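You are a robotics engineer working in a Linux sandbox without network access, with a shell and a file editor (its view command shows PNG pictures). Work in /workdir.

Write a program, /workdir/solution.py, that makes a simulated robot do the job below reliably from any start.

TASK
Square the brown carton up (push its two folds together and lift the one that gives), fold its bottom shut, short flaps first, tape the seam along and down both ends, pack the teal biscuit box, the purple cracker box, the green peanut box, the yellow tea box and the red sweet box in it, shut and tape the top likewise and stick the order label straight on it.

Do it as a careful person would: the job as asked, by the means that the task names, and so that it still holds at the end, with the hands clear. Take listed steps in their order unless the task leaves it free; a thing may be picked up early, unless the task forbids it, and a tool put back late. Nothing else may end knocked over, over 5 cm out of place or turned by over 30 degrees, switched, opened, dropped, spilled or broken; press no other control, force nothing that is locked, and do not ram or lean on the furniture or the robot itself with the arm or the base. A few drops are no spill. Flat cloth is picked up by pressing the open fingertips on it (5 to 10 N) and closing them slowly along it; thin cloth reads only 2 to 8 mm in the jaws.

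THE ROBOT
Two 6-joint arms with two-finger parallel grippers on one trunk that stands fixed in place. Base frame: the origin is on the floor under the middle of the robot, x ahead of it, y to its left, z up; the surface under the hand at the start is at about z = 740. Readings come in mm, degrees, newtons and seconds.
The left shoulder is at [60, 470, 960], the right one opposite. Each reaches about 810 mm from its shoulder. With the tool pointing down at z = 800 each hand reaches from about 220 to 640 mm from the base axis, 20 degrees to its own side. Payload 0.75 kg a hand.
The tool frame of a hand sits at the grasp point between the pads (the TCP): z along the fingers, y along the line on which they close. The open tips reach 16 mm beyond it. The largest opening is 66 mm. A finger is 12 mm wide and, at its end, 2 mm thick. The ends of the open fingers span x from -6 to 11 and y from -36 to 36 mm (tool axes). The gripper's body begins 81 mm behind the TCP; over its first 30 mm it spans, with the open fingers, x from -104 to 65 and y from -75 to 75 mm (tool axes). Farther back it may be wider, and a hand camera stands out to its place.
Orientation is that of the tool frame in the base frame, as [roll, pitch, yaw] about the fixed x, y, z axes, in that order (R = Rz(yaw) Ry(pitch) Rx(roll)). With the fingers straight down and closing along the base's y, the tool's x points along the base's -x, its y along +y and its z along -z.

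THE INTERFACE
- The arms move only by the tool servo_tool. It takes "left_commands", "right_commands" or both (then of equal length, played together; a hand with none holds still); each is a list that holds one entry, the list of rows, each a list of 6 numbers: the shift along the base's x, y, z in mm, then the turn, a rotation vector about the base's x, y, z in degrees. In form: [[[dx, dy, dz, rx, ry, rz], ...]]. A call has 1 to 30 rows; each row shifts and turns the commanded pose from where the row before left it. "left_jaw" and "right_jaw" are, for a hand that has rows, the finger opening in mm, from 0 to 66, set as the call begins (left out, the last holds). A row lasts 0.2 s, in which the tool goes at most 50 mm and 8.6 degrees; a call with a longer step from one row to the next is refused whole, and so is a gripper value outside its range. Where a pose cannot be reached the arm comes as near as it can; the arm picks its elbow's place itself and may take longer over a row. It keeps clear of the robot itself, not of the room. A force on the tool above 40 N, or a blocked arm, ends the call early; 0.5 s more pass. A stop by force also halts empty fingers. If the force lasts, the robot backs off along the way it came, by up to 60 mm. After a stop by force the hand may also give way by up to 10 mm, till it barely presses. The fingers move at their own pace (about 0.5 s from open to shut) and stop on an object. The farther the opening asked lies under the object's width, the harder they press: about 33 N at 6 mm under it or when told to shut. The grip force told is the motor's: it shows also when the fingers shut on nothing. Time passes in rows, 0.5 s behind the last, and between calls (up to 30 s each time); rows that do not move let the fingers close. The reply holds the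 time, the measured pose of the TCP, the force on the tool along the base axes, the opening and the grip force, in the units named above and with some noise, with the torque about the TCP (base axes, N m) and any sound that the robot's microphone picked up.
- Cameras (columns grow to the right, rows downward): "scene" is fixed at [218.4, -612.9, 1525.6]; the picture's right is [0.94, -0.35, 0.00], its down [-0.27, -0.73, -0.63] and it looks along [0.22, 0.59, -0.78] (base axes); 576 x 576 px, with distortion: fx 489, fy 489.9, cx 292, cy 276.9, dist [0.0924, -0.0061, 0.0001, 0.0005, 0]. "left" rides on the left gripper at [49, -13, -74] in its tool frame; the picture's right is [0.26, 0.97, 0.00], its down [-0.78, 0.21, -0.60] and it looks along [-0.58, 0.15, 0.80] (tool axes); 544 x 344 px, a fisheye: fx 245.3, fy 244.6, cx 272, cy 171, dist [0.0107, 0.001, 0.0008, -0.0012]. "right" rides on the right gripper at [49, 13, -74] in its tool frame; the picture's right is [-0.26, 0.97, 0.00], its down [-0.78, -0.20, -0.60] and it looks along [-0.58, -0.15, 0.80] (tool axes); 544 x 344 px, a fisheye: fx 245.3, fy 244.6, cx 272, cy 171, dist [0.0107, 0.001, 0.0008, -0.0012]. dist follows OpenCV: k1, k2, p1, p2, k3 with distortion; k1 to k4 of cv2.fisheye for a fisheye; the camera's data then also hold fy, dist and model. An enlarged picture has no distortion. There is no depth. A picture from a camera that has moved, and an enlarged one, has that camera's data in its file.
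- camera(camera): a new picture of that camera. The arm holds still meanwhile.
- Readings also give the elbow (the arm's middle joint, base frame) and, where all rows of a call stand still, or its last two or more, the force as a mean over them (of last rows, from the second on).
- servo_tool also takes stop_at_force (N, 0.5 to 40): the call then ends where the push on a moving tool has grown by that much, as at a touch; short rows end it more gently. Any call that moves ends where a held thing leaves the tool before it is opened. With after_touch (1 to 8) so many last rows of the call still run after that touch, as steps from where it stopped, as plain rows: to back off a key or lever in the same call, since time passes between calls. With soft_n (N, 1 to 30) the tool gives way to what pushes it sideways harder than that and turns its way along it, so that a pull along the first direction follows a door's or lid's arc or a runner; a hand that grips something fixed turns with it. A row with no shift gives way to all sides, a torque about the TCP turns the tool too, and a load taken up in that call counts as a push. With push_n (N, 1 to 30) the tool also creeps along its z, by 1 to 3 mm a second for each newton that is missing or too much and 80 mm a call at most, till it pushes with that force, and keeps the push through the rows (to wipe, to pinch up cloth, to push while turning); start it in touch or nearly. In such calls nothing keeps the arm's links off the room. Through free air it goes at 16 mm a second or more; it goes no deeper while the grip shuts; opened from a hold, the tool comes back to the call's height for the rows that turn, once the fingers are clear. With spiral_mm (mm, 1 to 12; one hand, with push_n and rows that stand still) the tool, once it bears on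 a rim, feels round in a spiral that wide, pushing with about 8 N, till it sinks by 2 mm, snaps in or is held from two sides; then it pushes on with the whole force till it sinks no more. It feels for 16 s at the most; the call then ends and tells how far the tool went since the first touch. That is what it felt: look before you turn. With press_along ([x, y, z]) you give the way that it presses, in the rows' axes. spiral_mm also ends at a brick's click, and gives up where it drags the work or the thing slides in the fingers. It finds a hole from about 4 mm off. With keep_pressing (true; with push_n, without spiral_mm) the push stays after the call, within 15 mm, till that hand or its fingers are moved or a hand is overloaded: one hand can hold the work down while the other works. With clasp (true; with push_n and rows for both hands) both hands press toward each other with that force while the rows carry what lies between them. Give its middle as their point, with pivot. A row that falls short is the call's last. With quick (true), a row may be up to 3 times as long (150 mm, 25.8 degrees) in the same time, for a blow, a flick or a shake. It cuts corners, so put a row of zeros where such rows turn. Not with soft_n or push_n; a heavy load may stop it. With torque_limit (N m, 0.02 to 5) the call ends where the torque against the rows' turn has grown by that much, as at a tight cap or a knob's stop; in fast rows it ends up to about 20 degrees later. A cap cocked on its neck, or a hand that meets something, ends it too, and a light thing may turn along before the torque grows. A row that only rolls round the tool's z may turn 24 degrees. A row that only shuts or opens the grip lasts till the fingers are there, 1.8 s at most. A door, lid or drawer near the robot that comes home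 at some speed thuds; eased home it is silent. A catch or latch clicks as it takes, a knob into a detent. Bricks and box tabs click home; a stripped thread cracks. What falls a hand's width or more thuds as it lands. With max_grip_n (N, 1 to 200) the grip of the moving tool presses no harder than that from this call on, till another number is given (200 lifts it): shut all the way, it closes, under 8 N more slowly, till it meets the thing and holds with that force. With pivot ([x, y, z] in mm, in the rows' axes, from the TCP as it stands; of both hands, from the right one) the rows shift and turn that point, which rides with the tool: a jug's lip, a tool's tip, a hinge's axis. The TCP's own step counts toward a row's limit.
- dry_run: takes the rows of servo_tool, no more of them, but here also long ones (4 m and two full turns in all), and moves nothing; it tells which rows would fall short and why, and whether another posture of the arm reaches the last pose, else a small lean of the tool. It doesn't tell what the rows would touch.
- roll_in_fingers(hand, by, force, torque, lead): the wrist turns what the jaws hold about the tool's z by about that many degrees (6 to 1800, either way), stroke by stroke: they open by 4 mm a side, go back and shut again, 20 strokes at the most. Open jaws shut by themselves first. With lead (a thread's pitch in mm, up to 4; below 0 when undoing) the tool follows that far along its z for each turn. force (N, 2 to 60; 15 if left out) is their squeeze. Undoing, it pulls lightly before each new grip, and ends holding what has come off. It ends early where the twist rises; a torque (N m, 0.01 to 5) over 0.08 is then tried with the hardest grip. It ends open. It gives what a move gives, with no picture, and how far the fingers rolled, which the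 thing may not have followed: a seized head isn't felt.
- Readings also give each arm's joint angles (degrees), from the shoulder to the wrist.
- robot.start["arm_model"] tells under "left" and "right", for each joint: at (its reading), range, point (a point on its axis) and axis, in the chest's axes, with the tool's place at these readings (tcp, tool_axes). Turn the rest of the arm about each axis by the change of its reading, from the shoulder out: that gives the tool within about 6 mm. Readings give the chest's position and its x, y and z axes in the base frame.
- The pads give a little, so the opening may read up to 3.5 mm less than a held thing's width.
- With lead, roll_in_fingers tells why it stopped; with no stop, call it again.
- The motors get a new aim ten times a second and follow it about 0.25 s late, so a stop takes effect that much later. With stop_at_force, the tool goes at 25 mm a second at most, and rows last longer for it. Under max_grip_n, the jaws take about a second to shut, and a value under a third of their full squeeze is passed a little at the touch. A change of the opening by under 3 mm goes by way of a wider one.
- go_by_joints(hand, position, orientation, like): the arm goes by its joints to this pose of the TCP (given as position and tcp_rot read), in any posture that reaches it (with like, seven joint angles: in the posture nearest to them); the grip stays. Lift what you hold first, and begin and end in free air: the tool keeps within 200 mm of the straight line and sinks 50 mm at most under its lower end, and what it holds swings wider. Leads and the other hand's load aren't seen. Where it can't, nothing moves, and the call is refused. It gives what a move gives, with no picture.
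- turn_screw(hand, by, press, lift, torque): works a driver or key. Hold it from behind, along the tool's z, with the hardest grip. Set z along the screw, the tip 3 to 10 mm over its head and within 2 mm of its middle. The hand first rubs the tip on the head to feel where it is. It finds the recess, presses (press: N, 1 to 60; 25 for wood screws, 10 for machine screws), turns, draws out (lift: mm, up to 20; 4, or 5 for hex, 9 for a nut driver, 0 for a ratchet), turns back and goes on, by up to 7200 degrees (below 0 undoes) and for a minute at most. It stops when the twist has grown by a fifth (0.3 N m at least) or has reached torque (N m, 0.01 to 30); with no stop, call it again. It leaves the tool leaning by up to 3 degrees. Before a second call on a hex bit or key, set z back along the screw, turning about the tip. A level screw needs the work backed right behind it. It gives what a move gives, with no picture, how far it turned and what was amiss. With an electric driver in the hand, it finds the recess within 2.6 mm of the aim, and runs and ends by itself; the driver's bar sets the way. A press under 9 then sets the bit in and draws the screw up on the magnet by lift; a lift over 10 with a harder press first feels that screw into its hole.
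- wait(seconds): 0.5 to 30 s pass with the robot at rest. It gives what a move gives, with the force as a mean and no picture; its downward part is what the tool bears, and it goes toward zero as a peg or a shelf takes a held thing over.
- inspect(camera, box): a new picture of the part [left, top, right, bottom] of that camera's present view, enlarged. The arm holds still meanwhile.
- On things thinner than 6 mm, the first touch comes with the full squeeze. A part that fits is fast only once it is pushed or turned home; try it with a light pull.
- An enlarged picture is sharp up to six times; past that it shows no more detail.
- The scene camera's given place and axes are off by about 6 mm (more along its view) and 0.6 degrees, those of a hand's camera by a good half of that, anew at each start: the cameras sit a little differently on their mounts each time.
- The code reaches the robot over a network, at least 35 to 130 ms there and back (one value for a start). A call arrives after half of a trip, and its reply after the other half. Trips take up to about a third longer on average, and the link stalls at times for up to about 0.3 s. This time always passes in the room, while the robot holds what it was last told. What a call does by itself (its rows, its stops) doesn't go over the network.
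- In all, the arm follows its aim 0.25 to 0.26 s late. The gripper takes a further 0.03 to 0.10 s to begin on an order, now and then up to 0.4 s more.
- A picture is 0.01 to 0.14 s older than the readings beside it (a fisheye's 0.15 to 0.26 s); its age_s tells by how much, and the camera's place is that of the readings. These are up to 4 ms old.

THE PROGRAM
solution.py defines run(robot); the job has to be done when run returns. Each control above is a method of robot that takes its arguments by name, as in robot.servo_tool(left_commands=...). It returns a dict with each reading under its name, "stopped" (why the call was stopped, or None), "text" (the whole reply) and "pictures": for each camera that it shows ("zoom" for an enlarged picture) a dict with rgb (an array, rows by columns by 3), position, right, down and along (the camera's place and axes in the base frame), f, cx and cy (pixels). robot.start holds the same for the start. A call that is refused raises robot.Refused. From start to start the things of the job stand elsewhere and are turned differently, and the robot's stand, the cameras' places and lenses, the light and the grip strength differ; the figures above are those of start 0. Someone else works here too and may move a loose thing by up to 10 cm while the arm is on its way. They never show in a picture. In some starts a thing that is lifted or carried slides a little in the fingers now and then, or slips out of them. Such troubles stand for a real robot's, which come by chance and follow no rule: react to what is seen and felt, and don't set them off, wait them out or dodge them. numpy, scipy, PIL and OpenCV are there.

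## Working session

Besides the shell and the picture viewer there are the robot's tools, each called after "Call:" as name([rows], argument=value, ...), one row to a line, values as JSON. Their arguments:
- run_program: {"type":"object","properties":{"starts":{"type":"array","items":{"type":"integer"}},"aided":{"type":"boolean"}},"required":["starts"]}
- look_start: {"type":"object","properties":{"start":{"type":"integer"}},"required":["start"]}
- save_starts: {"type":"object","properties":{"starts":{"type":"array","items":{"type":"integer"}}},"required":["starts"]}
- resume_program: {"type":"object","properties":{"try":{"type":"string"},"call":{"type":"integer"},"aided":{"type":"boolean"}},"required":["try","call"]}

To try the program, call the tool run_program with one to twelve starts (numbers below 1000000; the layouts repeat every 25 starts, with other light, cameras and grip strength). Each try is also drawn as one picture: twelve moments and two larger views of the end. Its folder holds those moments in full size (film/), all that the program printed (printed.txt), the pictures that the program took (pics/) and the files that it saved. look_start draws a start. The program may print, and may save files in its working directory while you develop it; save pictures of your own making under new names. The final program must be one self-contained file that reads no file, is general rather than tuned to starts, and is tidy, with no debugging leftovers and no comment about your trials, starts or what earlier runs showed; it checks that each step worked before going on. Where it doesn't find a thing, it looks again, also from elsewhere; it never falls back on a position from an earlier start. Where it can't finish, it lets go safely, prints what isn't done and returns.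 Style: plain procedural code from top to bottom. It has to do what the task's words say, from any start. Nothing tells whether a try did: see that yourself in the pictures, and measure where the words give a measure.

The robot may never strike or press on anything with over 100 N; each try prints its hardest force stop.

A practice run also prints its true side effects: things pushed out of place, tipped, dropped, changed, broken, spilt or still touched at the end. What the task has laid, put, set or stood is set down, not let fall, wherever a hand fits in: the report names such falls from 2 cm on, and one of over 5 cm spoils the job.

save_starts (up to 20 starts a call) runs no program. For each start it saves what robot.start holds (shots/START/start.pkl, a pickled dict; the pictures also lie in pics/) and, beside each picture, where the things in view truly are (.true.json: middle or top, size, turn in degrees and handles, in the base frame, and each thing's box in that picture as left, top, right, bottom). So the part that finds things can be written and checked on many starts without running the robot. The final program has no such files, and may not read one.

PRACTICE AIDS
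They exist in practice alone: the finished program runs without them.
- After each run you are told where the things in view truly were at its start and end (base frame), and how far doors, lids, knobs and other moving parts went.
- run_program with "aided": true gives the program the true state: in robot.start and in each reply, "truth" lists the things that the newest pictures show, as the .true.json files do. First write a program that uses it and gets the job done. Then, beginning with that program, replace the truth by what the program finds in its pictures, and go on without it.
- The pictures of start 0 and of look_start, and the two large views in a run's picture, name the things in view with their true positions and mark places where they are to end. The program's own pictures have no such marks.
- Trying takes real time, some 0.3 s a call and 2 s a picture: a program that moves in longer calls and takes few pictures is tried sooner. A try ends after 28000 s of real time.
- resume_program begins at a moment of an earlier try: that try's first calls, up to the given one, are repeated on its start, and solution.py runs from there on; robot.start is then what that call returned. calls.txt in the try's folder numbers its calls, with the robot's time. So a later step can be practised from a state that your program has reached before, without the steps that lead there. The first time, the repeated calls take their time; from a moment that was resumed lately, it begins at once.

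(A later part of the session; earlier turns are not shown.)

```bash
cd /workdir; cat src/00_base.py src/10_robot.py
```

```text
"""Erects a carton, tapes its bottom, packs five boxes, tapes its top and labels it.

Units are mm, degrees and newtons. A pose is a 4x4 matrix in the base frame.
"""
import itertools
import math
from types import SimpleNamespace

import cv2
import numpy as np
from scipy.sparse import coo_matrix
from scipy.sparse.csgraph import connected_components
from scipy.spatial import cKDTree
from scipy.spatial.transform import Rotation

TABLE = 740.0
ARMS = ("left", "right")
MIRROR = {"left": -1.0, "right": 1.0}
SHOULDER = {"left": np.array([60.0, 470, 960]), "right": np.array([60.0, -470, 960])}
UPPER_ARM, FOREARM, HAND, ELBOW_OFFSET = 305.94, 300.0, 199.7, 11.31
JOINT_LOW = np.array([-175, -104, ELBOW_OFFSET, -175, -105, -175.0])
JOINT_HIGH = np.array([175, 70, 178, 175, 112, 175.0])
STIFFNESS = np.array([62, 220, 230, 60, 100, 20.0])  # N m per radian
SAG = np.array([0, 0.15, 0.15, 0.68, 0.43, 0])  # degrees per N m of the arm's own weight
FRICTION = np.array([0.18, 0.5, 0.42, 0.25, 0.2, 0.25])  # degrees of lag
LOAD_FRICTION = np.array([0, 0.04, 0, 0, 0, 0])  # degrees of lag per N m
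FINGERTIP = np.array([2.5, 0, 16])
UP = np.array([0, 0, 1.0])

S = SimpleNamespace()  # what the program knows about the robot and the things


class Trouble(Exception):
    """A step did not work out."""


# ---------------------------------------------------------------- geometry

def vec(*values):
    return np.array(values, float)


def unit(v):
    v = np.asarray(v, float)
    return v / np.linalg.norm(v, axis=-1, keepdims=True)


def norm(v):
    return np.linalg.norm(v, axis=-1)


def sin(angle):
    return math.sin(math.radians(angle))


def cos(angle):
    return math.cos(math.radians(angle))


def wrap(angle, period=360):
    return (angle + period / 2) % period - period / 2


def heading(v):
    return math.degrees(math.atan2(v[1], v[0]))


def rx(a):
    return np.array([[1, 0, 0], [0, cos(a), -sin(a)], [0, sin(a), cos(a)]])


def ry(a):
    return np.array([[cos(a), 0, sin(a)], [0, 1, 0], [-sin(a), 0, cos(a)]])


def rz(a):
    return np.array([[cos(a), -sin(a), 0], [sin(a), cos(a), 0], [0, 0, 1]])


def rotation(rotvec):
    return cv2.Rodrigues(np.radians(np.asarray(rotvec, float)))[0]


def rotvec(R):
    return Rotation.from_matrix(R).as_rotvec(degrees=True)


def pose(p=(0, 0, 0), R=np.eye(3)):
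    T = np.eye(4)
    T[:3, :3], T[:3, 3] = R, p
    return T


def inverse(T):
    return pose(-T[:3, :3].T @ T[:3, 3], T[:3, :3].T)


def apply(T, points):
    return np.asarray(points, float) @ T[:3, :3].T + T[:3, 3]


def shifted(T, v):
    return pose(T[:3, 3] + v, T[:3, :3])


def about(point, R):
    """The turn R about a point."""
    return pose(point - R @ np.asarray(point, float), R)


def frame(z, y):
    x = unit(np.cross(y, z))
    return np.column_stack([x, np.cross(unit(z), x), unit(z)])


def difference(T0, T1):
    return np.r_[T1[:3, 3] - T0[:3, 3], rotvec(T1[:3, :3] @ T0[:3, :3].T)]


def stepped(T, step):
    return pose(T[:3, 3] + step[:3], rotation(step[3:]) @ T[:3, :3])


def aim(towards, tilt, roll=0):
    """Fingers leaning by tilt from straight down; at roll 0 they close level, camera underneath."""
    return rz(towards) @ ry(-tilt) @ np.diag([-1.0, 1, -1]) @ rz(roll)


def tip(point, R, local=FINGERTIP):
    """The tool pose that has the middle between the fingertips, or another point of the hand, at this point."""
    return pose(point - R @ local, R)


# ---------------------------------------------------------------- kinematics

def chain(arm, q):
    """The tool pose, and a point on each joint's axis with that axis."""
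    s = MIRROR[arm]
    R1 = rz(s * q[0])
    R2 = R1 @ ry(q[1])
    R3 = R2 @ ry(q[2])
    R4 = R3 @ rz(s * q[3])
    R6 = R4 @ ry(q[4]) @ rz(s * q[5])
    elbow = SHOULDER[arm] + R2 @ vec(60, 0, 300)
    wrist = elbow + R3[:, 2] * FOREARM
    points = np.array([SHOULDER[arm], SHOULDER[arm], elbow, wrist, wrist, wrist])
    axes = np.array([s * UP, R1[:, 1], R1[:, 1], s * R3[:, 2], R4[:, 1], s * R6[:, 2]])
    return pose(wrist + R6[:, 2] * HAND, R6), points, axes


def forward(arm, q):
    return chain(arm, q)[0]


def solutions(arm, T):
    """The joint angles for a tool pose, with the wrist bent either way."""
    s = MIRROR[arm]
    w = T[:3, 3] - T[:3, 2] * HAND - SHOULDER[arm]
    c = (w @ w - UPPER_ARM ** 2 - FOREARM ** 2) / (2 * UPPER_ARM * FOREARM)
    if abs(c) > 1:
        return []
    bend = math.degrees(math.acos(c))
    lean = heading((w[2], math.hypot(w[0], w[1]))) - heading((UPPER_ARM + FOREARM * c, FOREARM * sin(bend)))
    M = (rz(heading(w)) @ ry(lean + bend)).T @ T[:3, :3]
    q4, q6 = heading(M[:, 2]), heading((-M[2, 0], M[2, 1]))
    q5 = math.degrees(math.acos(min(1, max(-1, M[2, 2]))))
    base = (s * heading(w), lean - ELBOW_OFFSET, bend + ELBOW_OFFSET)
    return [vec(*base, s * q4, q5, s * q6), vec(*base, s * wrap(q4 + 180), -q5, s * wrap(q6 + 180))]


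def nearest(arm, T, q):
    """The joint angles for a tool pose that follow on from q, or None."""
    options = [q + wrap(k - q) for k in solutions(arm, T)]
    return min(options, key=lambda k: np.abs(k - q).sum(), default=None)


def margin(q):
    """How far the joints are from their limits."""
    return min((q - JOINT_LOW).min(), (JOINT_HIGH - q).min())


def torques(arm, q, force, at=None):
    """The joint torques (N m) with which the hand presses with this force."""
    T, points, axes = chain(arm, q)
    lever = (T[:3, 3] if at is None else at) - points
    return (np.cross(lever, force) * axes).sum(1) / 1000


def weight_torques(arm, q):
    T, points, axes = chain(arm, q)
    shoulder, elbow, wrist = points[1:4]
    masses = ((7.8, shoulder + 0.7 * (elbow - shoulder), 2), (7.4, elbow + 0.55 * (wrist - elbow), 3),
              (7.6, apply(T, (-7, 0, -104)), 6))
    return sum((np.cross(at - points, UP * newtons) * axes).sum(1) * (np.arange(6) < joints)
               for newtons, at, joints in masses) / 1000


# ---------------------------------------------------------------- moving the soft arms

def call(name, **arguments):
    reply = getattr(S.robot, name)(**arguments)
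    if "left_position" in reply:
        S.reading = reply
    return reply


def read_pose(arm):
    R = Rotation.from_euler("xyz", S.reading[arm + "_tcp_rot"], degrees=True).as_matrix()
    return pose(S.reading[arm + "_position"], R)


def read_joints(arm):
    return np.delete(np.array(S.reading[arm + "_joint angles"], float), 2)


def where(arm):
    """Where the tool truly is."""
    q = read_joints(arm)
    return forward(arm, q + S.offset[arm]) @ inverse(forward(arm, q)) @ read_pose(arm)


def goal(arm):
    """Where the tool was last sent, without the lead that makes it press."""
    return forward(arm, S.q[arm])


def opening(arm):
    return S.reading[arm + "_gripper_width"]


def felt(arm):
    return np.array(S.reading[arm + "_contact_force"], float)


def restart_from_reading(arm):
    S.command[arm] = read_pose(arm)
    S.q[arm] = read_joints(arm) + S.offset[arm]
    S.force[arm] = np.zeros(3)
    S.trim[arm] = np.zeros(6)


def fix_command(arm):
    """Makes the robot's command equal to the one that is kept here. Only in free air."""
    T = S.command[arm]
    call("go_by_joints", hand=arm, position=T[:3, 3].tolist(), like=list(S.reading[arm + "_joint angles"]),
         orientation=Rotation.from_matrix(T[:3, :3]).as_euler("xyz", degrees=True).tolist())


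def take_over(robot):
    """Sets both arms' commands to known poses."""
    S.robot, S.reading = robot, robot.start
    S.offset, S.mount, S.trim, S.slack = ({arm: np.zeros(6) for arm in ARMS} for _ in range(4))
    S.command, S.q, S.force = {}, {}, {}
    S.scene_error = np.zeros(6)
    for arm in ARMS:
        restart_from_reading(arm)
    for arm in ARMS:
        fix_command(arm)


def pressing(target, force):
    """A waypoint at which the hand presses on the work with this force."""
    return target, np.asarray(force, float)


def spell_out(starts, paths, speed, turn):
    """Rows of (joint angles, force) for each arm. Poses are joined by straight lines, joint angles evenly."""
    rows = {arm: [starts[arm]] for arm in paths}
    for k in range(max(map(len, paths.values()))):
        legs, count = {}, 1
        for arm, path in paths.items():
            point = path[min(k, len(path) - 1)]
            target, force = point if isinstance(point, tuple) else (point, np.zeros(3))
            q0, force0 = rows[arm][-1]
            T0 = forward(arm, q0)
            if target.ndim == 1:
                way = [forward(arm, q0 + (target - q0) * t) for t in np.linspace(0, 1, 9)]
                steps = 8 * np.array([difference(a, b) for a, b in zip(way, way[1:])])
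                size = max(norm(steps[:, :3]).max() / speed, norm(steps[:, 3:]).max() / turn,
                           np.abs(target - q0).max() / (1.5 * turn))
                step = target - q0
            else:
                step = difference(T0, target)
                size = max(norm(step[:3]) / speed, norm(step[3:]) / turn)
            count = max(count, math.ceil(size - 1e-6), math.ceil(norm(force - force0) / 6))
            legs[arm] = target.ndim, q0, T0, step, force0, force
        for arm, (kind, q0, T0, step, force0, force) in legs.items():
            for t in np.arange(1, count + 1) / count:
                q = q0 + step * t if kind == 1 else nearest(arm, stepped(T0, step * t), rows[arm][-1][0])
                if q is None:
                    raise Trouble(f"the {arm} arm does not reach")
                rows[arm].append((q, force0 + (force - force0) * t))
    return rows


def servo_pose(arm, q, force, slack, trim):
    """The command that brings the arm to q against its weight, its friction and the work."""
    weight, work = weight_torques(arm, q), torques(arm, q, force)
    lead = SAG * weight + np.degrees(work / STIFFNESS) + (FRICTION + LOAD_FRICTION * np.abs(weight)) * slack
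    return forward(arm, q - S.offset[arm] + trim + lead)


def move(left=None, right=None, speed=36, turn=7, jaws=None, hold=0, **limits):
    """Runs the arms through their waypoints together. Tells why it was stopped, if it was."""
    paths = {arm: path if isinstance(path, list) else [path]
             for arm, path in zip(ARMS, (left, right)) if path is not None}
    rows = spell_out({arm: (S.q[arm], S.force[arm]) for arm in paths}, paths, speed, turn)
    plan, last = [], {arm: (S.command[arm], S.slack[arm], S.trim[arm]) for arm in paths}
    for k in range(1, len(next(iter(rows.values())))):
        now = {}
        for arm in paths:
            q, force = rows[arm][k]
            change = q - rows[arm][k - 1][0]
            slack = np.clip(last[arm][1] + change / 0.25, -1, 1)
            trim = last[arm][2] * np.exp(-np.abs(change) / 15)
            now[arm] = servo_pose(arm, q, force, slack, trim), slack, trim
        steps = {arm: difference(last[arm][0], now[arm][0]) for arm in paths}
        parts = max(1, *(math.ceil(max(norm(s[:3]) / 49, norm(s[3:]) / 8.5)) for s in steps.values()))
        plan += [{arm: (steps[arm] / parts, *now[arm], *rows[arm][k]) for arm in paths}] * parts
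        last = now
    plan += [{arm: (np.zeros(6), *plan[-1][arm][1:]) for arm in paths}] * hold
    for first in range(0, len(plan), 30):
        batch = plan[first:first + 30]
        arguments = {arm + "_commands": [[row[arm][0].tolist() for row in batch]] for arm in paths}
        arguments.update({arm + "_jaw": float(width) for arm, width in (jaws or {}).items()})
        for arm in paths:
            for row in batch:
                S.command[arm] = stepped(S.command[arm], row[arm][0])
            S.slack[arm], S.trim[arm], S.q[arm], S.force[arm] = batch[-1][arm][2:]
        reply = call("servo_tool", **arguments, **limits)
        if reply["stopped"] or "out of reach" in reply["text"]:
            for arm in paths:
                restart_from_reading(arm)
            return reply["stopped"] or "out of reach"
    return None


def go(arm, path, jaw=None, **options):
    return move(**{arm: path}, jaws=None if jaw is None else {arm: jaw}, **options)


def settle(*arms, within=2.0):
    """Trims the commands till the hands, in free air, truly are where they were sent."""
    for _ in range(3):
        off = [arm for arm in arms if norm(where(arm)[:3, 3] - goal(arm)[:3, 3]) > within]
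        if not off:
            return
        for arm in off:
            reached = nearest(arm, where(arm), S.q[arm])
            error = S.q[arm] - (read_joints(arm) + S.offset[arm] if reached is None or abs(reached[4]) < 15 else reached)
            error[np.abs(error) < (0.08, 0.08, 0.1, 0.25, 0.25, 0.4)] = 0
            reverses = error * S.slack[arm] < 0
            S.trim[arm] = S.trim[arm] + error * np.where(reverses, 0.5, 1)
            S.slack[arm] = np.where(error == 0, S.slack[arm], np.sign(error))
        move(**{arm: pressing(S.q[arm], S.force[arm]) for arm in off})


def posture(arm, T):
    """The joint angles for a tool pose that keep farthest from the limits."""
    options = sorted(solutions(arm, T), key=lambda q: abs(q[3]) + 0.5 * abs(q[5]) + 1000 * (margin(q) < 2))
    if not options or margin(options[0]) < 2:
        raise Trouble(f"the {arm} arm does not reach")
    return options[0]
```

```bash
cd /workdir; cat src/20_calib.py dev/tail.py exp/common.py exp/long1.py exp/gun1.py exp/tape1.py exp/tape2.py tools/mock2.py tools/build.py dev/sol.py
```

```text
# ---------------------------------------------------------------- cameras and their calibration

SURVEY = np.array([[29, 32, 60, 0, 86, 91], [79, 9, 124, -77, 73, 161], [56, -9, 141, -53, 79, 38],
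                   [67, -4, 126, -80, 66, -12], [27, 29, 72, 32, 82, -8], [10, 37, 66, 59, 88, -140],
                   [-19, -21, 148, 75, 54, -38]], float)
PARK = vec(5, -48, 136, 0, 72, 0)
TEXTURED_PLANES = ((pose((0, 0, 770)), (250, 760, -700, 420)),
                   (pose((810, 0, 850), frame((-0.87, 0, 0.49), (0, 1, 0))), (-130, 160, -900, 400)))
OPEN_FINGERS = ([(0, 116), (55, 124), (196, 94), (198, 132), (144, 242), (114, 320), (130, 344), (0, 344)],
                [(349, 132), (332, 160), (351, 260), (356, 344), (544, 344), (534, 236), (505, 216), (470, 214)])


def true_camera(view, offset, mount, scene_error):
    if view.camera == "scene":
        return stepped(view.given, scene_error)
    arm = view.camera
    local = inverse(forward(arm, view.q)) @ view.given
    return forward(arm, view.q + offset[arm]) @ stepped(local, mount[arm])


def as_view(camera, picture):
    u, _, vt = np.linalg.svd(np.column_stack([picture[k] for k in ("right", "down", "along")]))
    view = SimpleNamespace(camera=camera, rgb=np.ascontiguousarray(picture["rgb"]),
                           given=pose(picture["position"], u @ vt), model=picture.get("model"),
                           dist=picture.get("dist"), centre=vec(picture["cx"], picture["cy"]),
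                           focal=vec(picture["f"], picture.get("fy", picture["f"])),
                           q=None if camera == "scene" else read_joints(camera))
    view.pose = true_camera(view, S.offset, S.mount, S.scene_error)
    view.free = np.ones(view.rgb.shape[:2], np.uint8)
    if view.model == "fisheye":
        free = cv2.circle(0 * view.free, (272, 171), 266, 1, -1)
        cv2.fillPoly(free, [np.array(finger) for finger in OPEN_FINGERS], 0)
        view.free = free if camera == "left" else free[:, ::-1].copy()
    return view


def look(camera):
    return as_view(camera, call("camera", camera=camera)["pictures"][camera])


def distortion(view, r):
    """The factor by which the lens stretches the radius r."""
    if not view.model:
        return 1 + 0 * r
    k = view.dist if view.model == "fisheye" else (view.dist[0], view.dist[1], view.dist[4], 0)
    r2 = r * r
    return 1 + r2 * (k[0] + r2 * (k[1] + r2 * (k[2] + r2 * k[3])))


def project(view, points):
    """Picture coordinates; pixel (0, 0) has its middle at (0, 0)."""
    p = (np.asarray(points, float) - view.pose[:3, 3]) @ view.pose[:3, :3]
    across = np.hypot(p[..., 0], p[..., 1]) + 1e-9
    r = np.minimum(np.arctan2(across, p[..., 2]), 1.5)
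    if view.model != "fisheye":
        r = np.tan(np.minimum(r, 1.1))
    return p[..., :2] * (r * distortion(view, r) / across)[..., None] * view.focal + view.centre - 0.5


def local_rays(view, pixels):
    p = (np.asarray(pixels, float) + 0.5 - view.centre) / view.focal
    seen = r = norm(p) + 1e-9
    for _ in range(6):
        r = seen / distortion(view, r)
    angle = r if view.model == "fisheye" else np.arctan(r)
    return np.concatenate([p * (np.sin(angle) / seen)[..., None], np.cos(angle)[..., None]], -1)


def rays(view, pixels):
    return local_rays(view, pixels) @ view.pose[:3, :3].T


def sample(image, pixels, smooth=cv2.INTER_LINEAR):
    """The image's values at these places; zero outside it."""
    flat = pixels.reshape(-1, 2).astype(np.float32)
    padded = np.vstack([flat, np.zeros((1024 - len(flat) % 1024, 2), np.float32)]).reshape(-1, 1024, 2)
    values = cv2.remap(image, padded, None, smooth).reshape(-1, *image.shape[2:])
    return values[:len(flat)].reshape(*pixels.shape[:-1], *image.shape[2:])


def plane_features(view, plane, extent, step=1.2):
    """Keypoints of the picture as it would look from straight above the plane."""
    x, y = np.meshgrid(np.arange(extent[0], extent[1], step), np.arange(extent[3], extent[2], -step))
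    points = apply(plane, np.dstack([x, y, 0 * x]))
    pixels = project(view, points)
    flat = sample(cv2.cvtColor(view.rgb, cv2.COLOR_RGB2GRAY), pixels, cv2.INTER_CUBIC)
    usable = sample(view.free, pixels, cv2.INTER_NEAREST) * (unit(view.pose[:3, 3] - points) @ plane[:3, 2] > 0.3)
    sift = cv2.SIFT_create(1200, contrastThreshold=0.02)
    keys, marks = sift.detectAndCompute(flat, cv2.erode(usable, np.ones((7, 7))))
    if marks is None:
        keys, marks = [], np.zeros((0, 128), np.float32)
    at = (np.array([k.pt for k in keys]).reshape(-1, 2) - 0.25) * step
    points = apply(plane, np.column_stack([extent[0] + at[:, 0], extent[3] - at[:, 1], 0 * at[:, 0]]))
    return SimpleNamespace(points=points, rays=local_rays(view, project(view, points)),
                           marks=np.sqrt(marks / marks.sum(1, keepdims=True)), turns=vec(*[k.angle for k in keys]))


def matched_points(views, features, strict):
    """Points seen in three or more views: for each sighting its view, its point's number, its ray and its place."""
    first = np.cumsum([0] + [len(f.points) for f in features])
    links = [np.zeros((0, 2), int)]
    for (i, a), (j, b) in itertools.combinations(enumerate(features), 2):
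        if min(len(a.points), len(b.points)) < 5:
            continue
        alike = a.marks @ b.marks.T
        alike[norm(a.points[:, None] - b.points) > (60 if strict else 130)] = 0
        alike[np.abs(wrap(a.turns[:, None] - b.turns)) > 25] = 0
        if strict:
            A, B = views[i].pose, views[j].pose
            planes = unit(np.cross(A[:3, 3] - B[:3, 3], a.rays @ A[:3, :3].T))
            alike[np.abs(planes @ B[:3, :3] @ b.rays.T) > 0.015] = 0
        partner, (second, best) = alike.argmax(1), np.partition(alike, -2, axis=1)[:, -2:].T
        good = (alike.argmax(0)[partner] == np.arange(len(partner))) & (1 - best < 0.5 * (1 - np.maximum(second, 0.8)))
        if good.sum() >= 4:
            links.append(np.column_stack([first[i] + np.flatnonzero(good), first[j] + partner[good]]))
    links = np.vstack(links)
    label = connected_components(coo_matrix((np.ones(len(links)), links.T), shape=(first[-1],) * 2), False)[1]
    kept = np.flatnonzero(np.bincount(label)[label] >= 3)
    return (np.searchsorted(first, kept, "right") - 1, label[kept],
            np.vstack([f.rays for f in features])[kept], np.vstack([f.points for f in features])[kept])


def adjust(views, bundle, heights=None):
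    """Fits joint offsets, camera mounts and points to the sightings. Returns the sightings' errors in pixels."""
    def cameras(x, among):
        return [true_camera(v, dict(zip(ARMS, (x[:6], x[6:12]))), dict(zip(ARMS, (x[12:18], x[18:24]))), x[24:])
                for v in among]

    spread = np.r_[[1, 1, 1, 3, 3, 3] * 2, [2.5, 2.5, 2.5, 0.3, 0.3, 0.3] * 2, [8, 8, 8, 0.6, 0.6, 0.6]] / 2
    x = np.concatenate([*S.offset.values(), *S.mount.values(), S.scene_error])
    view_of, point_of, points = bundle.view, bundle.point, bundle.points
    side = unit(np.cross(bundle.rays, (0, 1, 0)))
    sides = np.stack([side, np.cross(bundle.rays, side)], 1) * 245
    for n in range(18):
        poses = np.array(cameras(x, views))
        moves = np.array([[difference(a, b) * 100 for a, b in zip(poses, cameras(x + 0.01 * e, views))]
                          for e in np.eye(30)]).transpose(1, 2, 0)
        axes = np.einsum("nij,nkj->nki", poses[view_of, :3, :3], sides)
        line = points[point_of] - poses[view_of, :3, 3]
        miss = np.einsum("nki,ni->nk", axes, unit(line))
        weight = (1 + (norm(miss) / max(0.7, 20 * 0.6 ** n)) ** 2) ** (-0.5 if n < 7 else -1)
        by_point = (axes - miss[..., None] * unit(line)[:, None]) * (weight / norm(line))[:, None, None]
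        by_turn = np.radians(np.cross(axes, unit(line)[:, None])) * weight[:, None, None]
        by_x = np.concatenate([-by_point, by_turn], 2) @ moves[view_of]
        errors = miss * weight[:, None]
        own, mixed = np.tile(np.eye(3) * 1e-5, (len(points), 1, 1)), np.zeros((len(points), 3, 30))
        pull = np.zeros((len(points), 3))
        np.add.at(own, point_of, by_point.transpose(0, 2, 1) @ by_point)
        np.add.at(mixed, point_of, by_point.transpose(0, 2, 1) @ by_x)
        np.add.at(pull, point_of, np.einsum("nki,nk->ni", by_point, errors))
        if heights is not None:
            known = heights > 0
            own[known, 2, 2] += 0.5
            pull[known, 2] += 0.5 * (points[known, 2] - heights[known])
        own = np.linalg.inv(own)
        flat = by_x.reshape(-1, 30)
        normal = flat.T @ flat + np.diag(spread ** -2.0) - mixed.reshape(-1, 30).T @ (own @ mixed).reshape(-1, 30)
        slope = flat.T @ errors.ravel() + x / spread ** 2 - np.einsum("nij,ni->j", own @ mixed, pull)
        step = -np.linalg.solve(normal, slope)
        x = x + step
        points -= np.einsum("nij,nj->ni", own, pull + mixed @ step)
    S.offset, S.mount, S.scene_error = dict(zip(ARMS, (x[:6], x[6:12]))), dict(zip(ARMS, (x[12:18], x[18:24]))), x[24:]
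    for view, T in zip(views, cameras(x, views)):
        view.pose = T
    return norm(miss)


def calibrate(views):
    """Finds the joints' zero errors and the cameras' true places from what the views have in common."""
    features = [[plane_features(view, *plane) for view in views] for plane in TEXTURED_PLANES]
    for strict in (False, True):
        found = [matched_points(views, of_plane, strict) for of_plane in features]
        labels = np.concatenate([2 * f[1] + k for k, f in enumerate(found)])
        view_of, _, directions, places = (np.concatenate(part) for part in zip(*found))
        point_of = np.unique(labels, return_inverse=True)[1]
        if len(point_of) < 200:
            raise Trouble("the pictures have too little in common to calibrate the arms")
        points = np.array([np.median(places[point_of == k], 0) for k in range(point_of.max() + 1)])
        bundle = SimpleNamespace(view=view_of, point=point_of, rays=directions, points=points)
        bundle.errors = adjust(views, bundle)
    return bundle


def survey():
    """Pictures of the table from both hands in very different postures, and from the fixed camera."""
    views = []
    for q in SURVEY:
        if move(q, q, speed=45, turn=8, jaws=dict.fromkeys(ARMS, 66), hold=1):
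            raise Trouble("an arm was stopped while looking round")
        views += [look(arm) for arm in ARMS]
    move(PARK, PARK, speed=45, turn=8)
    return views + [look("scene")]


# ======== dev tail
import atexit, pickle, glob, copy, sys
np.set_printoptions(precision=1, suppress=True, linewidth=200)
LOG = []
TRUTH = {}
MOCK = [False]
_call = call
def snapshot(): return copy.deepcopy({k: v for k, v in vars(S).items() if k not in ('robot', 'views', 'bundle')})
def note(r):
    if 'truth' in r:
        TRUTH.clear(); TRUTH.update({t['name'].replace('brown carton ', ''): t for t in r['truth']})
def call(name, **kw):
    r = _call(name, **kw); note(r); LOG.append((name, kw, r, snapshot()))
    if r.get('stopped'): print(f'  [{len(LOG)}] STOP', r['stopped'])
    return r
def save_log():
    if not MOCK[0] and hasattr(S, 'robot'): pickle.dump((FIRST[0] or S.robot.start, LOG), open('log2.pkl', 'wb'))
FIRST = [None]
atexit.register(save_log)
def resume(robot, run, n):
    st, log = pickle.load(open(logfile(run), 'rb'))
    FIRST[0] = st; LOG[:] = log[:n]; vars(S).update(copy.deepcopy(log[n - 1][3])); S.robot = robot
    for e in LOG: note(e[2])
    if log[n - 1][2].get('stopped'):
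        for a in ARMS:
            if a + '_commands' in log[n - 1][1]: restart_from_reading(a)
    if MOCK[0]: robot.sync(S, LOG)
def show(tag='', arms=ARMS, W=np.eye(4)):
    if MOCK[0]: return
    o = f"[{len(LOG)}] {tag}"
    for a in arms:
        T = where(a); Wi = inverse(W); p = apply(Wi, apply(T, FINGERTIP)); g = apply(Wi, apply(goal(a), FINGERTIP))
        o += f" |{a[0].upper()} {p.round().astype(int)} e{(p - g).round().astype(int)} r{norm(difference(goal(a), T)[3:]):.0f} F{(Wi[:3, :3] @ felt(a)).round().astype(int)} w{opening(a):.0f}"
    for l in S.reading['text'].split('\n'):
        if not l.startswith(('time_s', 'left_', 'right_', 'chest', 'left joints', 'right joints', 'stops so far', 'stopped')) and l.strip(): o += ' >>' + l[:160]
    print(o)

def logfile(run, name='log2.pkl'): return (glob.glob(f'/workdir/runs/{run}/{name}') or sorted(glob.glob(f'/workdir/runs/{run}*/{name}')))[0]
def resume_old(robot, run, n):
    st, log = pickle.load(open(logfile(run, 'log.pkl'), 'rb'))
    vars(S).update(pickle.load(open(logfile('044_start2'), 'rb'))[1][-1][3]); S.robot = robot; FIRST[0] = st
    for name, kw, r, cmd in log[:n]:
        note(r)
        if 'left_position' in r: S.reading = r
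    for a in ARMS: restart_from_reading(a)
    S.command = {a: log[n - 1][3][a].copy() for a in ARMS}
    LOG[:] = [(name, kw, r, snapshot()) for name, kw, r, cmd in log[:n]]
    if MOCK[0]: robot.sync(S, LOG)
KP = {'brown carton': (0, 0, -76.75), 'back wall': (0, 0, 76.75), 'left wall': (0, 111.75, 0), 'right wall': (0, -111.75, 0)}
for _e, _s in (('bottom', -1), ('top', 1)):
    KP.update({f'front {_e} flap': (_s * 55.5, 0, -76.75), f'back {_e} flap': (_s * 55.5, 0, 76.75), f'left {_e} flap': (_s * 51.5, 111.75, 0), f'right {_e} flap': (_s * 51.5, -111.75, 0)})
def carton_truth():
    """x: towards the top end, y: towards the left wall, z: towards the back wall"""
    a = np.array([KP[k] for k in TRUTH if k in KP], float); b = np.array([v['pivot'] if 'flap' in k else v['centre'] for k, v in TRUTH.items() if k in KP], float)
    R = Rotation.align_vectors(b - b.mean(0), a - a.mean(0))[0].as_matrix()
    return pose(b.mean(0) - R @ a.mean(0), R)
def work(K):
    u = K[:3, 1] * vec(1, 1, 0); u = unit(u if u[1] > 0 else -u)
    return pose(vec(K[0, 3], K[1, 3], 740), rz(heading(u)))
def kshow():
    K = carton_truth()
    if not MOCK[0]:
        print(f'  K{len(LOG)}', K[:3, 3].round(), 'up', round(-K[2, 0], 2), 'h', round(heading(K[:3, 1])), ' '.join(f"{''.join(w[0] for w in k.split()) if 'wall' in k else k.split()[0][:2]+k.split()[1][0].upper()}={v['now']:.0f}" for k, v in sorted(TRUTH.items()) if 'now' in v and ('wall' in k and k[0] == 'b' or 'flap' in k and abs(v['now']) > 2.5)))
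    return K
SCENE = []
def zoom(p, size=400):
    if not SCENE:
        st = FIRST[0] or S.robot.start; SCENE.append(as_view('scene', st['pictures']['scene']))
    v = SCENE[0]; v.pose = stepped(v.given, S.scene_error)
    uv = project(v, p); h = min(size / 2 * v.focal[0] / norm(np.asarray(p) - v.pose[:3, 3]), 287)
    u, w = np.clip(uv, h, 576 - h)
    return as_view('scene', call('inspect', camera='scene', box=[int(u - h), int(w - h), int(u + h), int(w + h)])['pictures']['zoom'])
WORLD = []
def check_rows(n, seq, jaw):
    sys.path.insert(0, '/workdir/dev'); import lib
    T = {a: [forward(a, q + S.offset[a]) for q in seq[a]] for a in ARMS}
    for a in ARMS:
        if WORLD and len(T[a]) > 1:
            c = [lib.clear(lib.handpts(U, jaw[a], 40), WORLD) for U in T[a]]
            if min(c) < 8: print(f'   call {n} {a} clearance {min(c):.0f} at row {np.argmin(c)}/{len(c) - 1}')
< truncated lines 277-284 >
...p.sign(S.grasp[1, 1])
    x = unit(v - y * (v @ y))
    return pose(c, np.column_stack([x, y, np.cross(x, y)]))
def gshow():
    if MOCK[0] or 'red tape gun' not in TRUTH: return S.grasp
    G = inverse(gun_truth()) @ where('right'); print('  tool in gun', G[:3, 3], 'beta', round(heading((-G[2, 2], G[0, 2]))), {k: v for k, v in TRUTH['red tape gun'].items() if k in ('yaw', 'tilt')}); return G
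ROLLER = vec(141.5, -50.5, 0)
def gunpose(W, u, z, phi, v=0):
    R = W[:3, :3] @ ry(-phi) @ np.column_stack([(0, 0, -1), (-1, 0, 0), (0, 1, 0)])
    return pose(apply(W, (u, v, z)) - R @ ROLLER, R)
def carry(G, F=(0, 0, 0)):
    """waypoint: gun at G, roller pressing with F"""
    T = G @ S.grasp; q = nearest('right', T, S.q['right'])
    if q is None: raise Trouble('reach')
    tau = torques('right', q, UP * 5.5, apply(G, (20, 0, 0))) + torques('right', q, np.asarray(F, float), apply(G, ROLLER))
    return forward('right', q + np.degrees(tau / STIFFNESS))
def rshow(tag, W):
    if MOCK[0]: return
    G = where('right') @ inverse(S.grasp); L = inverse(W) @ G
    print(f'[{len(LOG)}]', tag, 'roller', apply(L, ROLLER).round(), 'phi', round(heading((-L[2, 0], L[0, 0]))), 'axis', L[:3, 2].round(2).tolist(), 'F', (felt('right') @ W[:3, :3]).round(), ' '.join('>>' + l[:150] for l in S.reading['text'].split('\n') if l.strip() and not l.startswith(('time_s', 'left', 'right', 'chest', 'stop'))))
GUNPTS = np.array([(35.5 + 54 * cos(a), 8.5 + 54 * sin(a), z) for a in range(0, 360, 20) for z in (-29, 0, 25)] + [(141.5 + 12 * cos(a), -50.5 + 12 * sin(a), z) for a in range(0, 360, 45) for z in (-29, 0, 25)] + [(x, y, z) for x in range(-153, -30, 20) for y in (-32, -10) for z in (-15, 15)])
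def sweep(path):
    sys.path.insert(0, '/workdir/dev'); import lib
    rows = spell_out({'right': (S.q['right'], np.zeros(3))}, {'right': path}, 30, 6)['right']
    P = [apply(forward('right', r[0]) @ inverse(S.grasp), GUNPTS) for r in rows]
    print('sweep', [round(lib.clear(p, WORLD)) for p in P], np.vstack(P).min(0), np.vstack(P).max(0))
def edge(W, side, u, a, drop=0):
    return apply(W, (u, side * (76.75 - 76 * sin(a)), 187 + 76 * cos(a) - drop))
def under(d): return vec(8 + 0.27 * d, 0, 16 - d)
def run(robot):
    resume_old(robot, '040', 85)
    W = work(kshow()); h = heading(W[:3, 0]); world(W, 76, (80, 90))
    go('right', shifted(goal('right'), UP * 30))
    for a in ARMS: fix_command(a)
    def near(a, drop): return tip(edge(W, 1, -10, a, drop), aim(h - 90, min(84, 134 - a)), under(20))
    go('right', [shifted(goal('right'), UP * 30), posture('right', near(0, -60)), near(0, -10)], jaw=36); show('above', W=W)
    settle('right'); show('settled', W=W); zoom(edge(W, 1, 0, 0), 420)
    WORLD[:] = []
    for angles in ((0, 5, 10, 20), (30, 40), (50, 60), (70, 80, 86)):
        if go('right', [pressing(near(a, 0), -UP * (8 if a else 3)) for a in angles], speed=8, turn=4): return
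        show(angles[-1], ['right'], W); kshow()
    zoom(edge(W, 1, 0, 0), 420); call('wait', seconds=2)
    W = work(kshow()); h = heading(W[:3, 0])
    def far(a, drop): return tip(edge(W, -1, -10, a, drop), aim(h - 90, 60), under(20))
    go('right', [shifted(near(80, 0), UP * 110 + 20 * W[:3, 1]), far(0, -35), far(0, -10)]); settle('right'); show('above', ['right'], W); kshow()
    for angles in ((0, 5, 10, 20), (30, 40), (50, 60), (70, 76)):
        if go('right', [pressing(far(a, 0), -UP * (9 if a else 3)) for a in angles], speed=8, turn=4): return
        show(angles[-1], ['right'], W); kshow()
    zoom(edge(W, 1, 0, 0), 420)
ROLLER = vec(141.5, -50.5, 0)
def run(robot):
    resume(robot, '045', 105)
    W = work(kshow()); h = heading(W[:3, 0]); world(W, 76, (90, 90), (90, 90))
    def hold(z): return tip(apply(W, (86, 0, 189 + z)), aim(h + 180, 48))
    go('left', [hold(70), hold(32)], jaw=62); settle('left'); show('above', ['left'], W)
    go('left', [hold(4), pressing(hold(0), -UP * 18)], speed=10); show('hold', W=W); kshow()
    go('right', posture('right', tip(apply(W, (-110, 10, 300)), aim(h - 90, 25)))); kshow(); zoom(apply(W, (0, 0, 150)), 420)
    W = pose((405, -70, 740), rz(135)); h = 135; world(W, 76, (90, 90), (90, 90))
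    go('left', pressing(hold(0), -UP * 16 + (0, 5, 0)), speed=8, turn=2); go('left', pressing(hold(0), -UP * 18)); show('dragged', ['left'], W); kshow()
    G = pose((473, -316, 769), rz(2)); S.grasp = pose((-46, -17.7, -3), ry(-33) @ aim(0, 0, 180)); T = G @ S.grasp
    print(solutions('right', T))
    go('right', [posture('right', shifted(T, (30, -70, 250))), shifted(T, (10, -40, 150)), shifted(T, UP * 45)], jaw=50); settle('right'); show('over gun', ['right'])
    if go('right', T, speed=15): return
    show('at gun', ['right']); go('right', T, jaw=0, hold=3); show('gripped', ['right']); zoom(G[:3, 3], 450); gshow()
    go('right', [pressing(shifted(T, (0, -10, 30)), UP * 5.5), pressing(shifted(T, (0, -50, 130)), UP * 5.5)], speed=15); show('lifted', ['right']); zoom(G[:3, 3] + UP * 130, 450); gshow(); kshow()
ROLLER = vec(141.5, -50.5, 0)
def gunpose(W, u, z, phi, v=0):
    R = W[:3, :3] @ ry(-phi) @ np.column_stack([(0, 0, -1), (-1, 0, 0), (0, 1, 0)])
    return pose(apply(W, (u, v, z)) - R @ ROLLER, R)
def carry(G, F=(0, 0, 0)):
    """waypoint: gun at G, roller pressing with F"""
    T = G @ S.grasp; q = nearest('right', T, S.q['right'])
    if q is None: raise Trouble('reach')
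    tau = torques('right', q, UP * 5.5, apply(G, (20, 0, 0))) + torques('right', q, np.asarray(F, float), apply(G, ROLLER))
    return forward('right', q + np.degrees(tau / STIFFNESS))
def rshow(tag, W):
    if MOCK[0]: return
    G = where('right') @ inverse(S.grasp); L = inverse(W) @ G
    print(f'[{len(LOG)}]', tag, 'roller', apply(L, ROLLER).round(), 'phi', round(heading((-L[2, 0], L[0, 0]))), 'axis', L[:3, 2].round(2).tolist(), 'F', (felt('right') @ W[:3, :3]).round(), ' '.join('>>' + l[:150] for l in S.reading['text'].split('\n') if l.strip() and not l.startswith(('time_s', 'left', 'right', 'chest', 'stop'))))
GUNPTS = np.array([(35.5 + 54 * cos(a), 8.5 + 54 * sin(a), z) for a in range(0, 360, 20) for z in (-29, 0, 25)] + [(141.5 + 12 * cos(a), -50.5 + 12 * sin(a), z) for a in range(0, 360, 45) for z in (-29, 0, 25)] + [(x, y, z) for x in range(-153, -30, 20) for y in (-32, -10) for z in (-15, 15)])
def sweep(path):
    sys.path.insert(0, '/workdir/dev'); import lib
    rows = spell_out({'right': (S.q['right'], np.zeros(3))}, {'right': path}, 30, 6)['right']
    P = [apply(forward('right', r[0]) @ inverse(S.grasp), GUNPTS) for r in rows]
    print('sweep', [round(lib.clear(p, WORLD)) for p in P], np.vstack(P).min(0), np.vstack(P).max(0))
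def run(robot):
    resume(robot, '046', 119)
    S.grasp = pose((-51.6, -21.5, -8), ry(-50) @ aim(0, 0, 180))
    W = work(kshow()); h = heading(W[:3, 0])
    def hold(z): return tip(apply(W, (80, 0, 189 + z)), aim(h + 180, 48))
    go('left', [shifted(goal('left'), -15 * W[:3, 0] + UP * 10), shifted(goal('left'), -15 * W[:3, 0] + UP * 50)], speed=10)
    W = work(kshow()); h = heading(W[:3, 0]); world(W, 76, (90, 90), (90, 90))
    go('left', hold(50)); settle('left'); go('left', [pressing(hold(25), -UP * 12), pressing(hold(0), -UP * 18)], speed=8); show('hold', ['left'], W)
    W = work(kshow())
    start = carry(gunpose(W, -165, 215, 8)); q1 = posture('right', start); print(S.q['right'], q1)
    q0 = vec(5, -15, 95, 0, 50, -150); sweep([q0, q1])
    go('right', [q0, q1], speed=30, turn=6); rshow('near', W)
    zoom(apply(W, (-130, 0, 260)), 520); S.grasp = gshow(); look('left')
    go('right', [carry(gunpose(W, -165, 150, 8)), carry(gunpose(W, -140, 142, 8))], speed=15); rshow('before', W)
    go('right', carry(gunpose(W, -125.5, 142, 8), W[:3, 0] * 3), speed=4, hold=3); rshow('touch', W); kshow()
    go('right', carry(gunpose(W, -125.5, 189, 8), W[:3, 0] * 3), speed=6); rshow('up', W); kshow()
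    go('right', [carry(gunpose(W, -113.5 - 12 * cos(a), 189 + 12 * sin(a), 8), (W[:3, 0] * cos(a) - UP * sin(a)) * 4) for a in (30, 60, 90)] + [carry(gunpose(W, -90, 201, 8), -UP * 6)], speed=6); rshow('over', W); kshow()
    go('right', carry(gunpose(W, -40, 201, 8), -UP * 6), speed=8); rshow('top', W); kshow()
    zoom(apply(W, (-80, 0, 220)), 400); gshow(); look('left')
ROLLER = vec(141.5, -50.5, 0)
def gunpose(W, u, z, phi, v=0):
    R = W[:3, :3] @ ry(-phi) @ np.column_stack([(0, 0, -1), (-1, 0, 0), (0, 1, 0)])
    return pose(apply(W, (u, v, z)) - R @ ROLLER, R)
def carry(G, F=(0, 0, 0)):
    """waypoint: gun at G, roller pressing with F"""
    T = G @ S.grasp; q = nearest('right', T, S.q['right'])
    if q is None: raise Trouble('reach')
    tau = torques('right', q, UP * 5.5, apply(G, (20, 0, 0))) + torques('right', q, np.asarray(F, float), apply(G, ROLLER))
    return forward('right', q + np.degrees(tau / STIFFNESS))
def rshow(tag, W):
    if MOCK[0]: return
    G = where('right') @ inverse(S.grasp); L = inverse(W) @ G
    print(f'[{len(LOG)}]', tag, 'roller', apply(L, ROLLER).round(), 'phi', round(heading((-L[2, 0], L[0, 0]))), 'axis', L[:3, 2].round(2).tolist(), 'F', (felt('right') @ W[:3, :3]).round(), ' '.join('>>' + l[:150] for l in S.reading['text'].split('\n') if l.strip() and not l.startswith(('time_s', 'left', 'right', 'chest', 'stop'))))
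GUNPTS = np.array([(35.5 + 54 * cos(a), 8.5 + 54 * sin(a), z) for a in range(0, 360, 20) for z in (-29, 0, 25)] + [(141.5 + 12 * cos(a), -50.5 + 12 * sin(a), z) for a in range(0, 360, 45) for z in (-29, 0, 25)] + [(x, y, z) for x in range(-153, -30, 20) for y in (-32, -10) for z in (-15, 15)])
def sweep(path):
    sys.path.insert(0, '/workdir/dev'); import lib
    rows = spell_out({'right': (S.q['right'], np.zeros(3))}, {'right': path}, 30, 6)['right']
    P = [apply(forward('right', r[0]) @ inverse(S.grasp), GUNPTS) for r in rows]
    print('sweep', [round(lib.clear(p, WORLD)) for p in P], np.vstack(P).min(0), np.vstack(P).max(0))
def run(robot):
    resume(robot, '047', 134)
    W = work(kshow()); h = heading(W[:3, 0])
    go('right', carry(gunpose(W, 15, 201, 8), -UP * 8), speed=10); rshow('mid', W); kshow()
    def back(u, z, t): return tip(apply(W, (u, 0, z)), aim(h + 180, t))
    go('left', [back(82, 215, 48), back(235, 280, 30)], speed=20); kshow(); look('left'); zoom(apply(W, (-30, 0, 200)), 380)
    for u in (60, 105):
        go('right', carry(gunpose(W, u, 201, 8), -UP * 10), speed=8); rshow('on', W); W2 = work(kshow())
    look('left'); zoom(apply(W, (0, 0, 200)), 380)
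    go('left', back(300, 230, 25)); W = W2
    for u, z in ((125, 199), (140, 185), (142, 165), (142, 145), (142, 130)):
        go('right', carry(gunpose(W, u, z, 8)), speed=5); rshow('down', W); kshow()
    look('left'); zoom(apply(W, (80, 0, 170)), 380)
"""runs solution.py against a kinematic stand-in"""
import sys,os,copy,pickle;import numpy as np;os.chdir('/tmp')
g={};exec(compile(open('/workdir/solution.py').read(),'/workdir/solution.py','exec'),g);g['MOCK'][0]=True
from types import SimpleNamespace;G=SimpleNamespace(**g);S=G.S
class Robot:
    def __init__(s):
        s.start=pickle.load(open(f'/workdir/shots/{sys.argv[1] if len(sys.argv)>1 else 2}/start.pkl','rb'));s.r=s.start;s.t=0;s.n=0;s.pics=dict(s.start['pictures'])
        s.q={a:np.delete(np.array(s.r[a+'_joint angles']),2) for a in G.ARMS};s.cmd={a:G.forward(a,s.q[a]) for a in G.ARMS};s.jaw={a:66 for a in G.ARMS}
    def sync(s,S,log):
        s.r=S.reading;s.cmd=copy.deepcopy(S.command);s.q={a:G.nearest(a,s.cmd[a],S.q[a]) for a in G.ARMS};s.n=len(log);s.jaw={a:s.r[a+'_gripper_width'] for a in G.ARMS}
    def reply(s):
        r={k:v for k,v in s.r.items() if k not in('truth','pictures')};r['stopped']=None;r['text']='';r['time_s']=round(s.t,1);r['pictures']={}
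        for a in G.ARMS:
            q=S.q[a]-S.offset[a];T=G.forward(a,q)
            r[a+'_position']=list(T[:3,3]);r[a+'_tcp_rot']=list(G.Rotation.from_matrix(T[:3,:3]).as_euler('xyz',degrees=True));r[a+'_joint angles']=list(np.insert(q,2,0));r[a+'_gripper_width']=s.jaw[a]
        return r
    def servo_tool(s,**k):
        s.n+=1;seq={a:[s.q[a]] for a in G.ARMS}
        for a in G.ARMS:
            s.jaw[a]=k.get(a+'_jaw',s.jaw[a]);rows=k.get(a+'_commands',[[]])[0];worst=99;q5=99;jump=0
            for w in rows:
                assert np.linalg.norm(w[:3])<=50 and np.linalg.norm(w[3:])<=8.6
                s.cmd[a]=G.stepped(s.cmd[a],np.array(w));q=G.nearest(a,s.cmd[a],s.q[a])
                if q is None: worst=-99;continue
                jump=max(jump,np.abs(q-s.q[a]).max());s.q[a]=q;worst=min(worst,G.margin(q));q5=min(q5,abs(q[4]));seq[a].append(q)
            if rows: n=len(rows)
            if worst<2 or jump>20: print(f'!! call {s.n} {a} margin {worst:.0f} q5 {q5:.0f} jump {jump:.0f}',s.q[a],s.cmd[a][:3,3])
        s.t+=.2*n+.6
        if 'check_rows' in g: g['check_rows'](s.n,seq,s.jaw)
        return s.reply()
    def go_by_joints(s,hand,position,orientation,like):
        s.n+=1;s.cmd[hand]=G.pose(position,G.Rotation.from_euler('xyz',orientation,degrees=True).as_matrix());s.q[hand]=G.nearest(hand,s.cmd[hand],s.q[hand]);return s.reply()
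    def wait(s,seconds): s.n+=1;s.t+=seconds;return s.reply()
    def camera(s,camera,**k): s.n+=1;return {'pictures':{camera:s.pics[camera],'zoom':s.pics[camera]},'stopped':None,'text':''}
    inspect=camera
R=Robot();g['run'](R);print('mock ok, time',round(R.t),'calls',R.n)
"""build.py [exp file]: solution.py = src/* (+ dev tail + experiment)"""
import sys,glob
src=''.join(open(f).read() for f in sorted(glob.glob('/workdir/src/*.py')))
if len(sys.argv)>1: src+=open('/workdir/dev/tail.py').read()+'\n\n'+open(sys.argv[1]).read()
open('/workdir/solution.py','w').write(src)
"""from sol import * : the program's functions for offline work"""
import glob as _g
for _f in sorted(_g.glob('/workdir/src/*.py'))+['/workdir/dev/tail.py']: exec(compile(open(_f).read(),_f,'exec'))
MOCK[0]=True
from PIL import Image
import json,time
def put(ims,cols=1,name='/workdir/view/m.png',scale=1):
    h=max(i.shape[0] for i in ims);w=max(i.shape[1] for i in ims);R=(len(ims)+cols-1)//cols
    M=np.zeros((h*R,w*cols,3),np.uint8)
    for k,i in enumerate(ims):
        if i.ndim==2: i=np.dstack([i]*3)
        M[k//cols*h:k//cols*h+i.shape[0],k%cols*w:k%cols*w+i.shape[1]]=i
    if scale!=1: M=cv2.resize(M,None,fx=scale,fy=scale,interpolation=cv2.INTER_AREA)
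    Image.fromarray(M).save(name)
def getlog(run): return pickle.load(open(logfile(run),'rb'))
def logviews(log,final=None):
    """views of all pictures in a log; final = state whose calibration to use"""
    V=[]
    for n,(name,kw,r,st) in enumerate(log):
        if name in('camera','inspect'):
            vars(S).update(copy.deepcopy(st))
            if final: vars(S).update({k:copy.deepcopy(final[k]) for k in('offset','mount','scene_error')})
            v=as_view(kw['camera'],r['pictures'][kw['camera'] if name=='camera' else 'zoom']);v.n=n+1;v.truth=r.get('truth');v.state=st;V.append(v)
    return V
```

Call:
resume_program(try="047_start2", call=134, aided=true)

```text
start 2: the program ran to its end; ended at 244 s after 16 calls; force stops 0; side effects: tape gun is still touched; picture: runs/048_start2/film.png
truly, at the start (base frame, mm): brown carton middle [434.0, 50.0, 742.0], turned -90.0 degrees; teal biscuit box middle [359.0, 225.0, 758.0], turned 2.0 degrees; brown carton inside top [384.0, 50.0, 818.0], turned -90.0 degrees; purple cracker box middle [319.0, 326.0, 760.0], turned 175.0 degrees; green peanut box middle [509.0, 253.0, 757.0], turned -135.0 degrees; yellow tea box middle [667.0, 123.0, 761.0], turned 96.0 degrees; red sweet box middle [606.0, 313.0, 753.0], turned -93.0 degrees; order label middle [649.0, -145.0, 815.0], turned -90.0 degrees; brown carton back bottom flap middle [340.0, -100.0, 751.0], turned to 0.0 degrees (shut 90.0, open 0.0); brown carton front bottom flap middle [340.0, 50.0, 742.0], turned to 0.0 degrees (shut 90.0, open 0.0); brown carton back wall middle [434.0, -100.0, 751.0], turned to 178.0 degrees (shut 90.0, open 0.0); brown carton left bottom flap middle [344.0, 85.0, 748.0], turned to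 0.0 degrees (shut 90.0, open 0.0); brown carton left wall middle [434.0, 85.0, 748.0], turned to 2.0 degrees (shut 90.0, open 0.0); brown carton back top flap middle [528.0, -100.0, 751.0], turned to 0.0 degrees (shut 90.0, open 0.0); brown carton front top flap middle [528.0, 50.0, 742.0], turned to 0.0 degrees (shut 90.0, open 0.0); brown carton left top flap middle [524.0, 85.0, 748.0], turned to 0.0 degrees (shut 90.0, open 0.0)
truly, at the end (base frame, mm): brown carton middle [335.0, -155.0, 871.0], turned -55.0 degrees; teal biscuit box middle [356.0, 227.0, 758.0], turned 3.0 degrees; brown carton inside top [398.0, -110.0, 921.0], turned -55.0 degrees; purple cracker box middle [319.0, 326.0, 760.0], turned 175.0 degrees; green peanut box middle [509.0, 253.0, 757.0], turned -135.0 degrees; yellow tea box middle [667.0, 123.0, 761.0], turned 96.0 degrees; red sweet box middle [606.0, 313.0, 753.0], turned -93.0 degrees; order label middle [649.0, -145.0, 815.0], turned -90.0 degrees; red tape gun middle [348.0, -39.0, 1028.0], turned 128.0 degrees; brown carton left bottom flap middle [355.0, -53.0, 922.0], turned to 91.3 degrees (shut 90.0, open 0.0); brown carton back bottom flap middle [432.0, -92.0, 927.0], turned to 90.4 degrees (shut 90.0, open 0.0); brown carton front bottom flap middle [366.0, -133.0, 927.0], turned to 90.4 degrees (shut 90.0, open 0.0); brown carton left wall middle [335.0, -21.0, 871.0], turned to 87.9 degrees (shut 90.0, open 0.0); brown carton right bottom flap middle [443.0, -172.0, 919.0], turned to 95.9 degrees (shut 90.0, open 0.0); brown carton back wall middle [463.0, -70.0, 871.0], turned to 92.1 degrees (shut 90.0, open 0.0); brown carton left top flap middle [335.0, -21.0, 781.0], turned to -0.0 degrees (shut 90.0, open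 0.0)
truly, parts that move: brown carton back bottom flap turns from 90 (shut) to 0 (open) degrees: 0 at the start, 0 to 90.5 on the way, 90.4 at the end; brown carton front bottom flap turns from 90 (shut) to 0 (open) degrees: 0 at the start, 0 to 90.5 on the way, 90.4 at the end; brown carton back wall turns from 90 (shut) to 0 (open) degrees: 178 at the start, 90.7 to 178 on the way, 92.1 at the end; brown carton left bottom flap turns from 90 (shut) to 0 (open) degrees: 0 at the start, 0 to 93.5 on the way, 91.3 at the end; brown carton left wall turns from 90 (shut) to 0 (open) degrees: 2 at the start, 2 to 89.3 on the way, 87.9 at the end; brown carton back top flap turns from 90 (shut) to 0 (open) degrees: 0 at the start, 0 to 0 on the way, 0 at the end; brown carton front top flap turns from 90 (shut) to 0 (open) degrees: 0 at the start, -0.7 to 0 on the way, -0.7 at the end; brown carton left top flap turns from 90 (shut) to 0 (open) degrees: 0 at the start, 0 to 0 on the way, -0 at the end
  K134 [ 399. -112.  871.] up 1.0 h 125 baB=90 bw=92 frB=90 leB=92 riB=96
[135] mid roller [ 12.   0. 199.] phi 8 axis [0.01, 1.0, -0.0] F [-2.  7.  1.] >>heard: rip
  K135 [ 399. -112.  871.] up 1.0 h 125 baB=90 bw=92 frB=90 leB=92 riB=96
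  K136 [ 400. -112.  871.] up 1.0 h 125 baB=90 bw=92 frB=90 leB=92 riB=96
[139] on roller [ 55.  -1. 199.] phi 8 axis [0.02, 1.0, -0.0] F [-3.  7.  2.] >>heard: rip
  K139 [ 400. -112.  871.] up 1.0 h 125 baB=90 bw=92 frB=90 leB=92 riB=96
[140] on roller [102.  -1. 199.] phi 8 axis [0.01, 1.0, 0.0] F [-2.  7.  0.] >>heard: rip
  K140 [ 398. -111.  873.] up 1.0 h 125 baB=90 bw=92 frB=90 leB=92 riB=96
[144] down roller [126.  -3. 203.] phi 8 axis [0.0, 1.0, -0.01] F [-3.  6. -7.] 
  K144 [ 399. -113.  871.] up 1.0 h 125 baB=90 bw=92 frB=90 leB=92 riB=96
[145] down roller [141.  -4. 190.] phi 8 axis [0.0, 1.0, -0.02] F [ 0. -1.  1.] 
  K145 [ 399. -113.  871.] up 1.0 h 125 baB=90 bw=92 frB=90 leB=92 riB=96
[146] down roller [144.  -4. 171.] phi 8 axis [0.0, 1.0, -0.02] F [-0. -2.  0.] 
  K146 [ 399. -113.  871.] up 1.0 h 125 baB=90 bw=92 frB=90 leB=92 riB=96
[147] down roller [156.  -7. 160.] phi 10 axis [0.01, 1.0, -0.03] F [ 3. -5.  8.] >>heard: snap
  K147 [ 399. -112.  871.] up 1.0 h 125 baB=90 bw=92 frB=90 leB=91 riB=96
[148] down roller [161. -12. 158.] phi 11 axis [0.01, 1.0, -0.05] F [ 4. -5. 13.] 
  K148 [ 399. -113.  871.] up 1.0 h 125 baB=90 bw=92 frB=90 leB=91 riB=96
```

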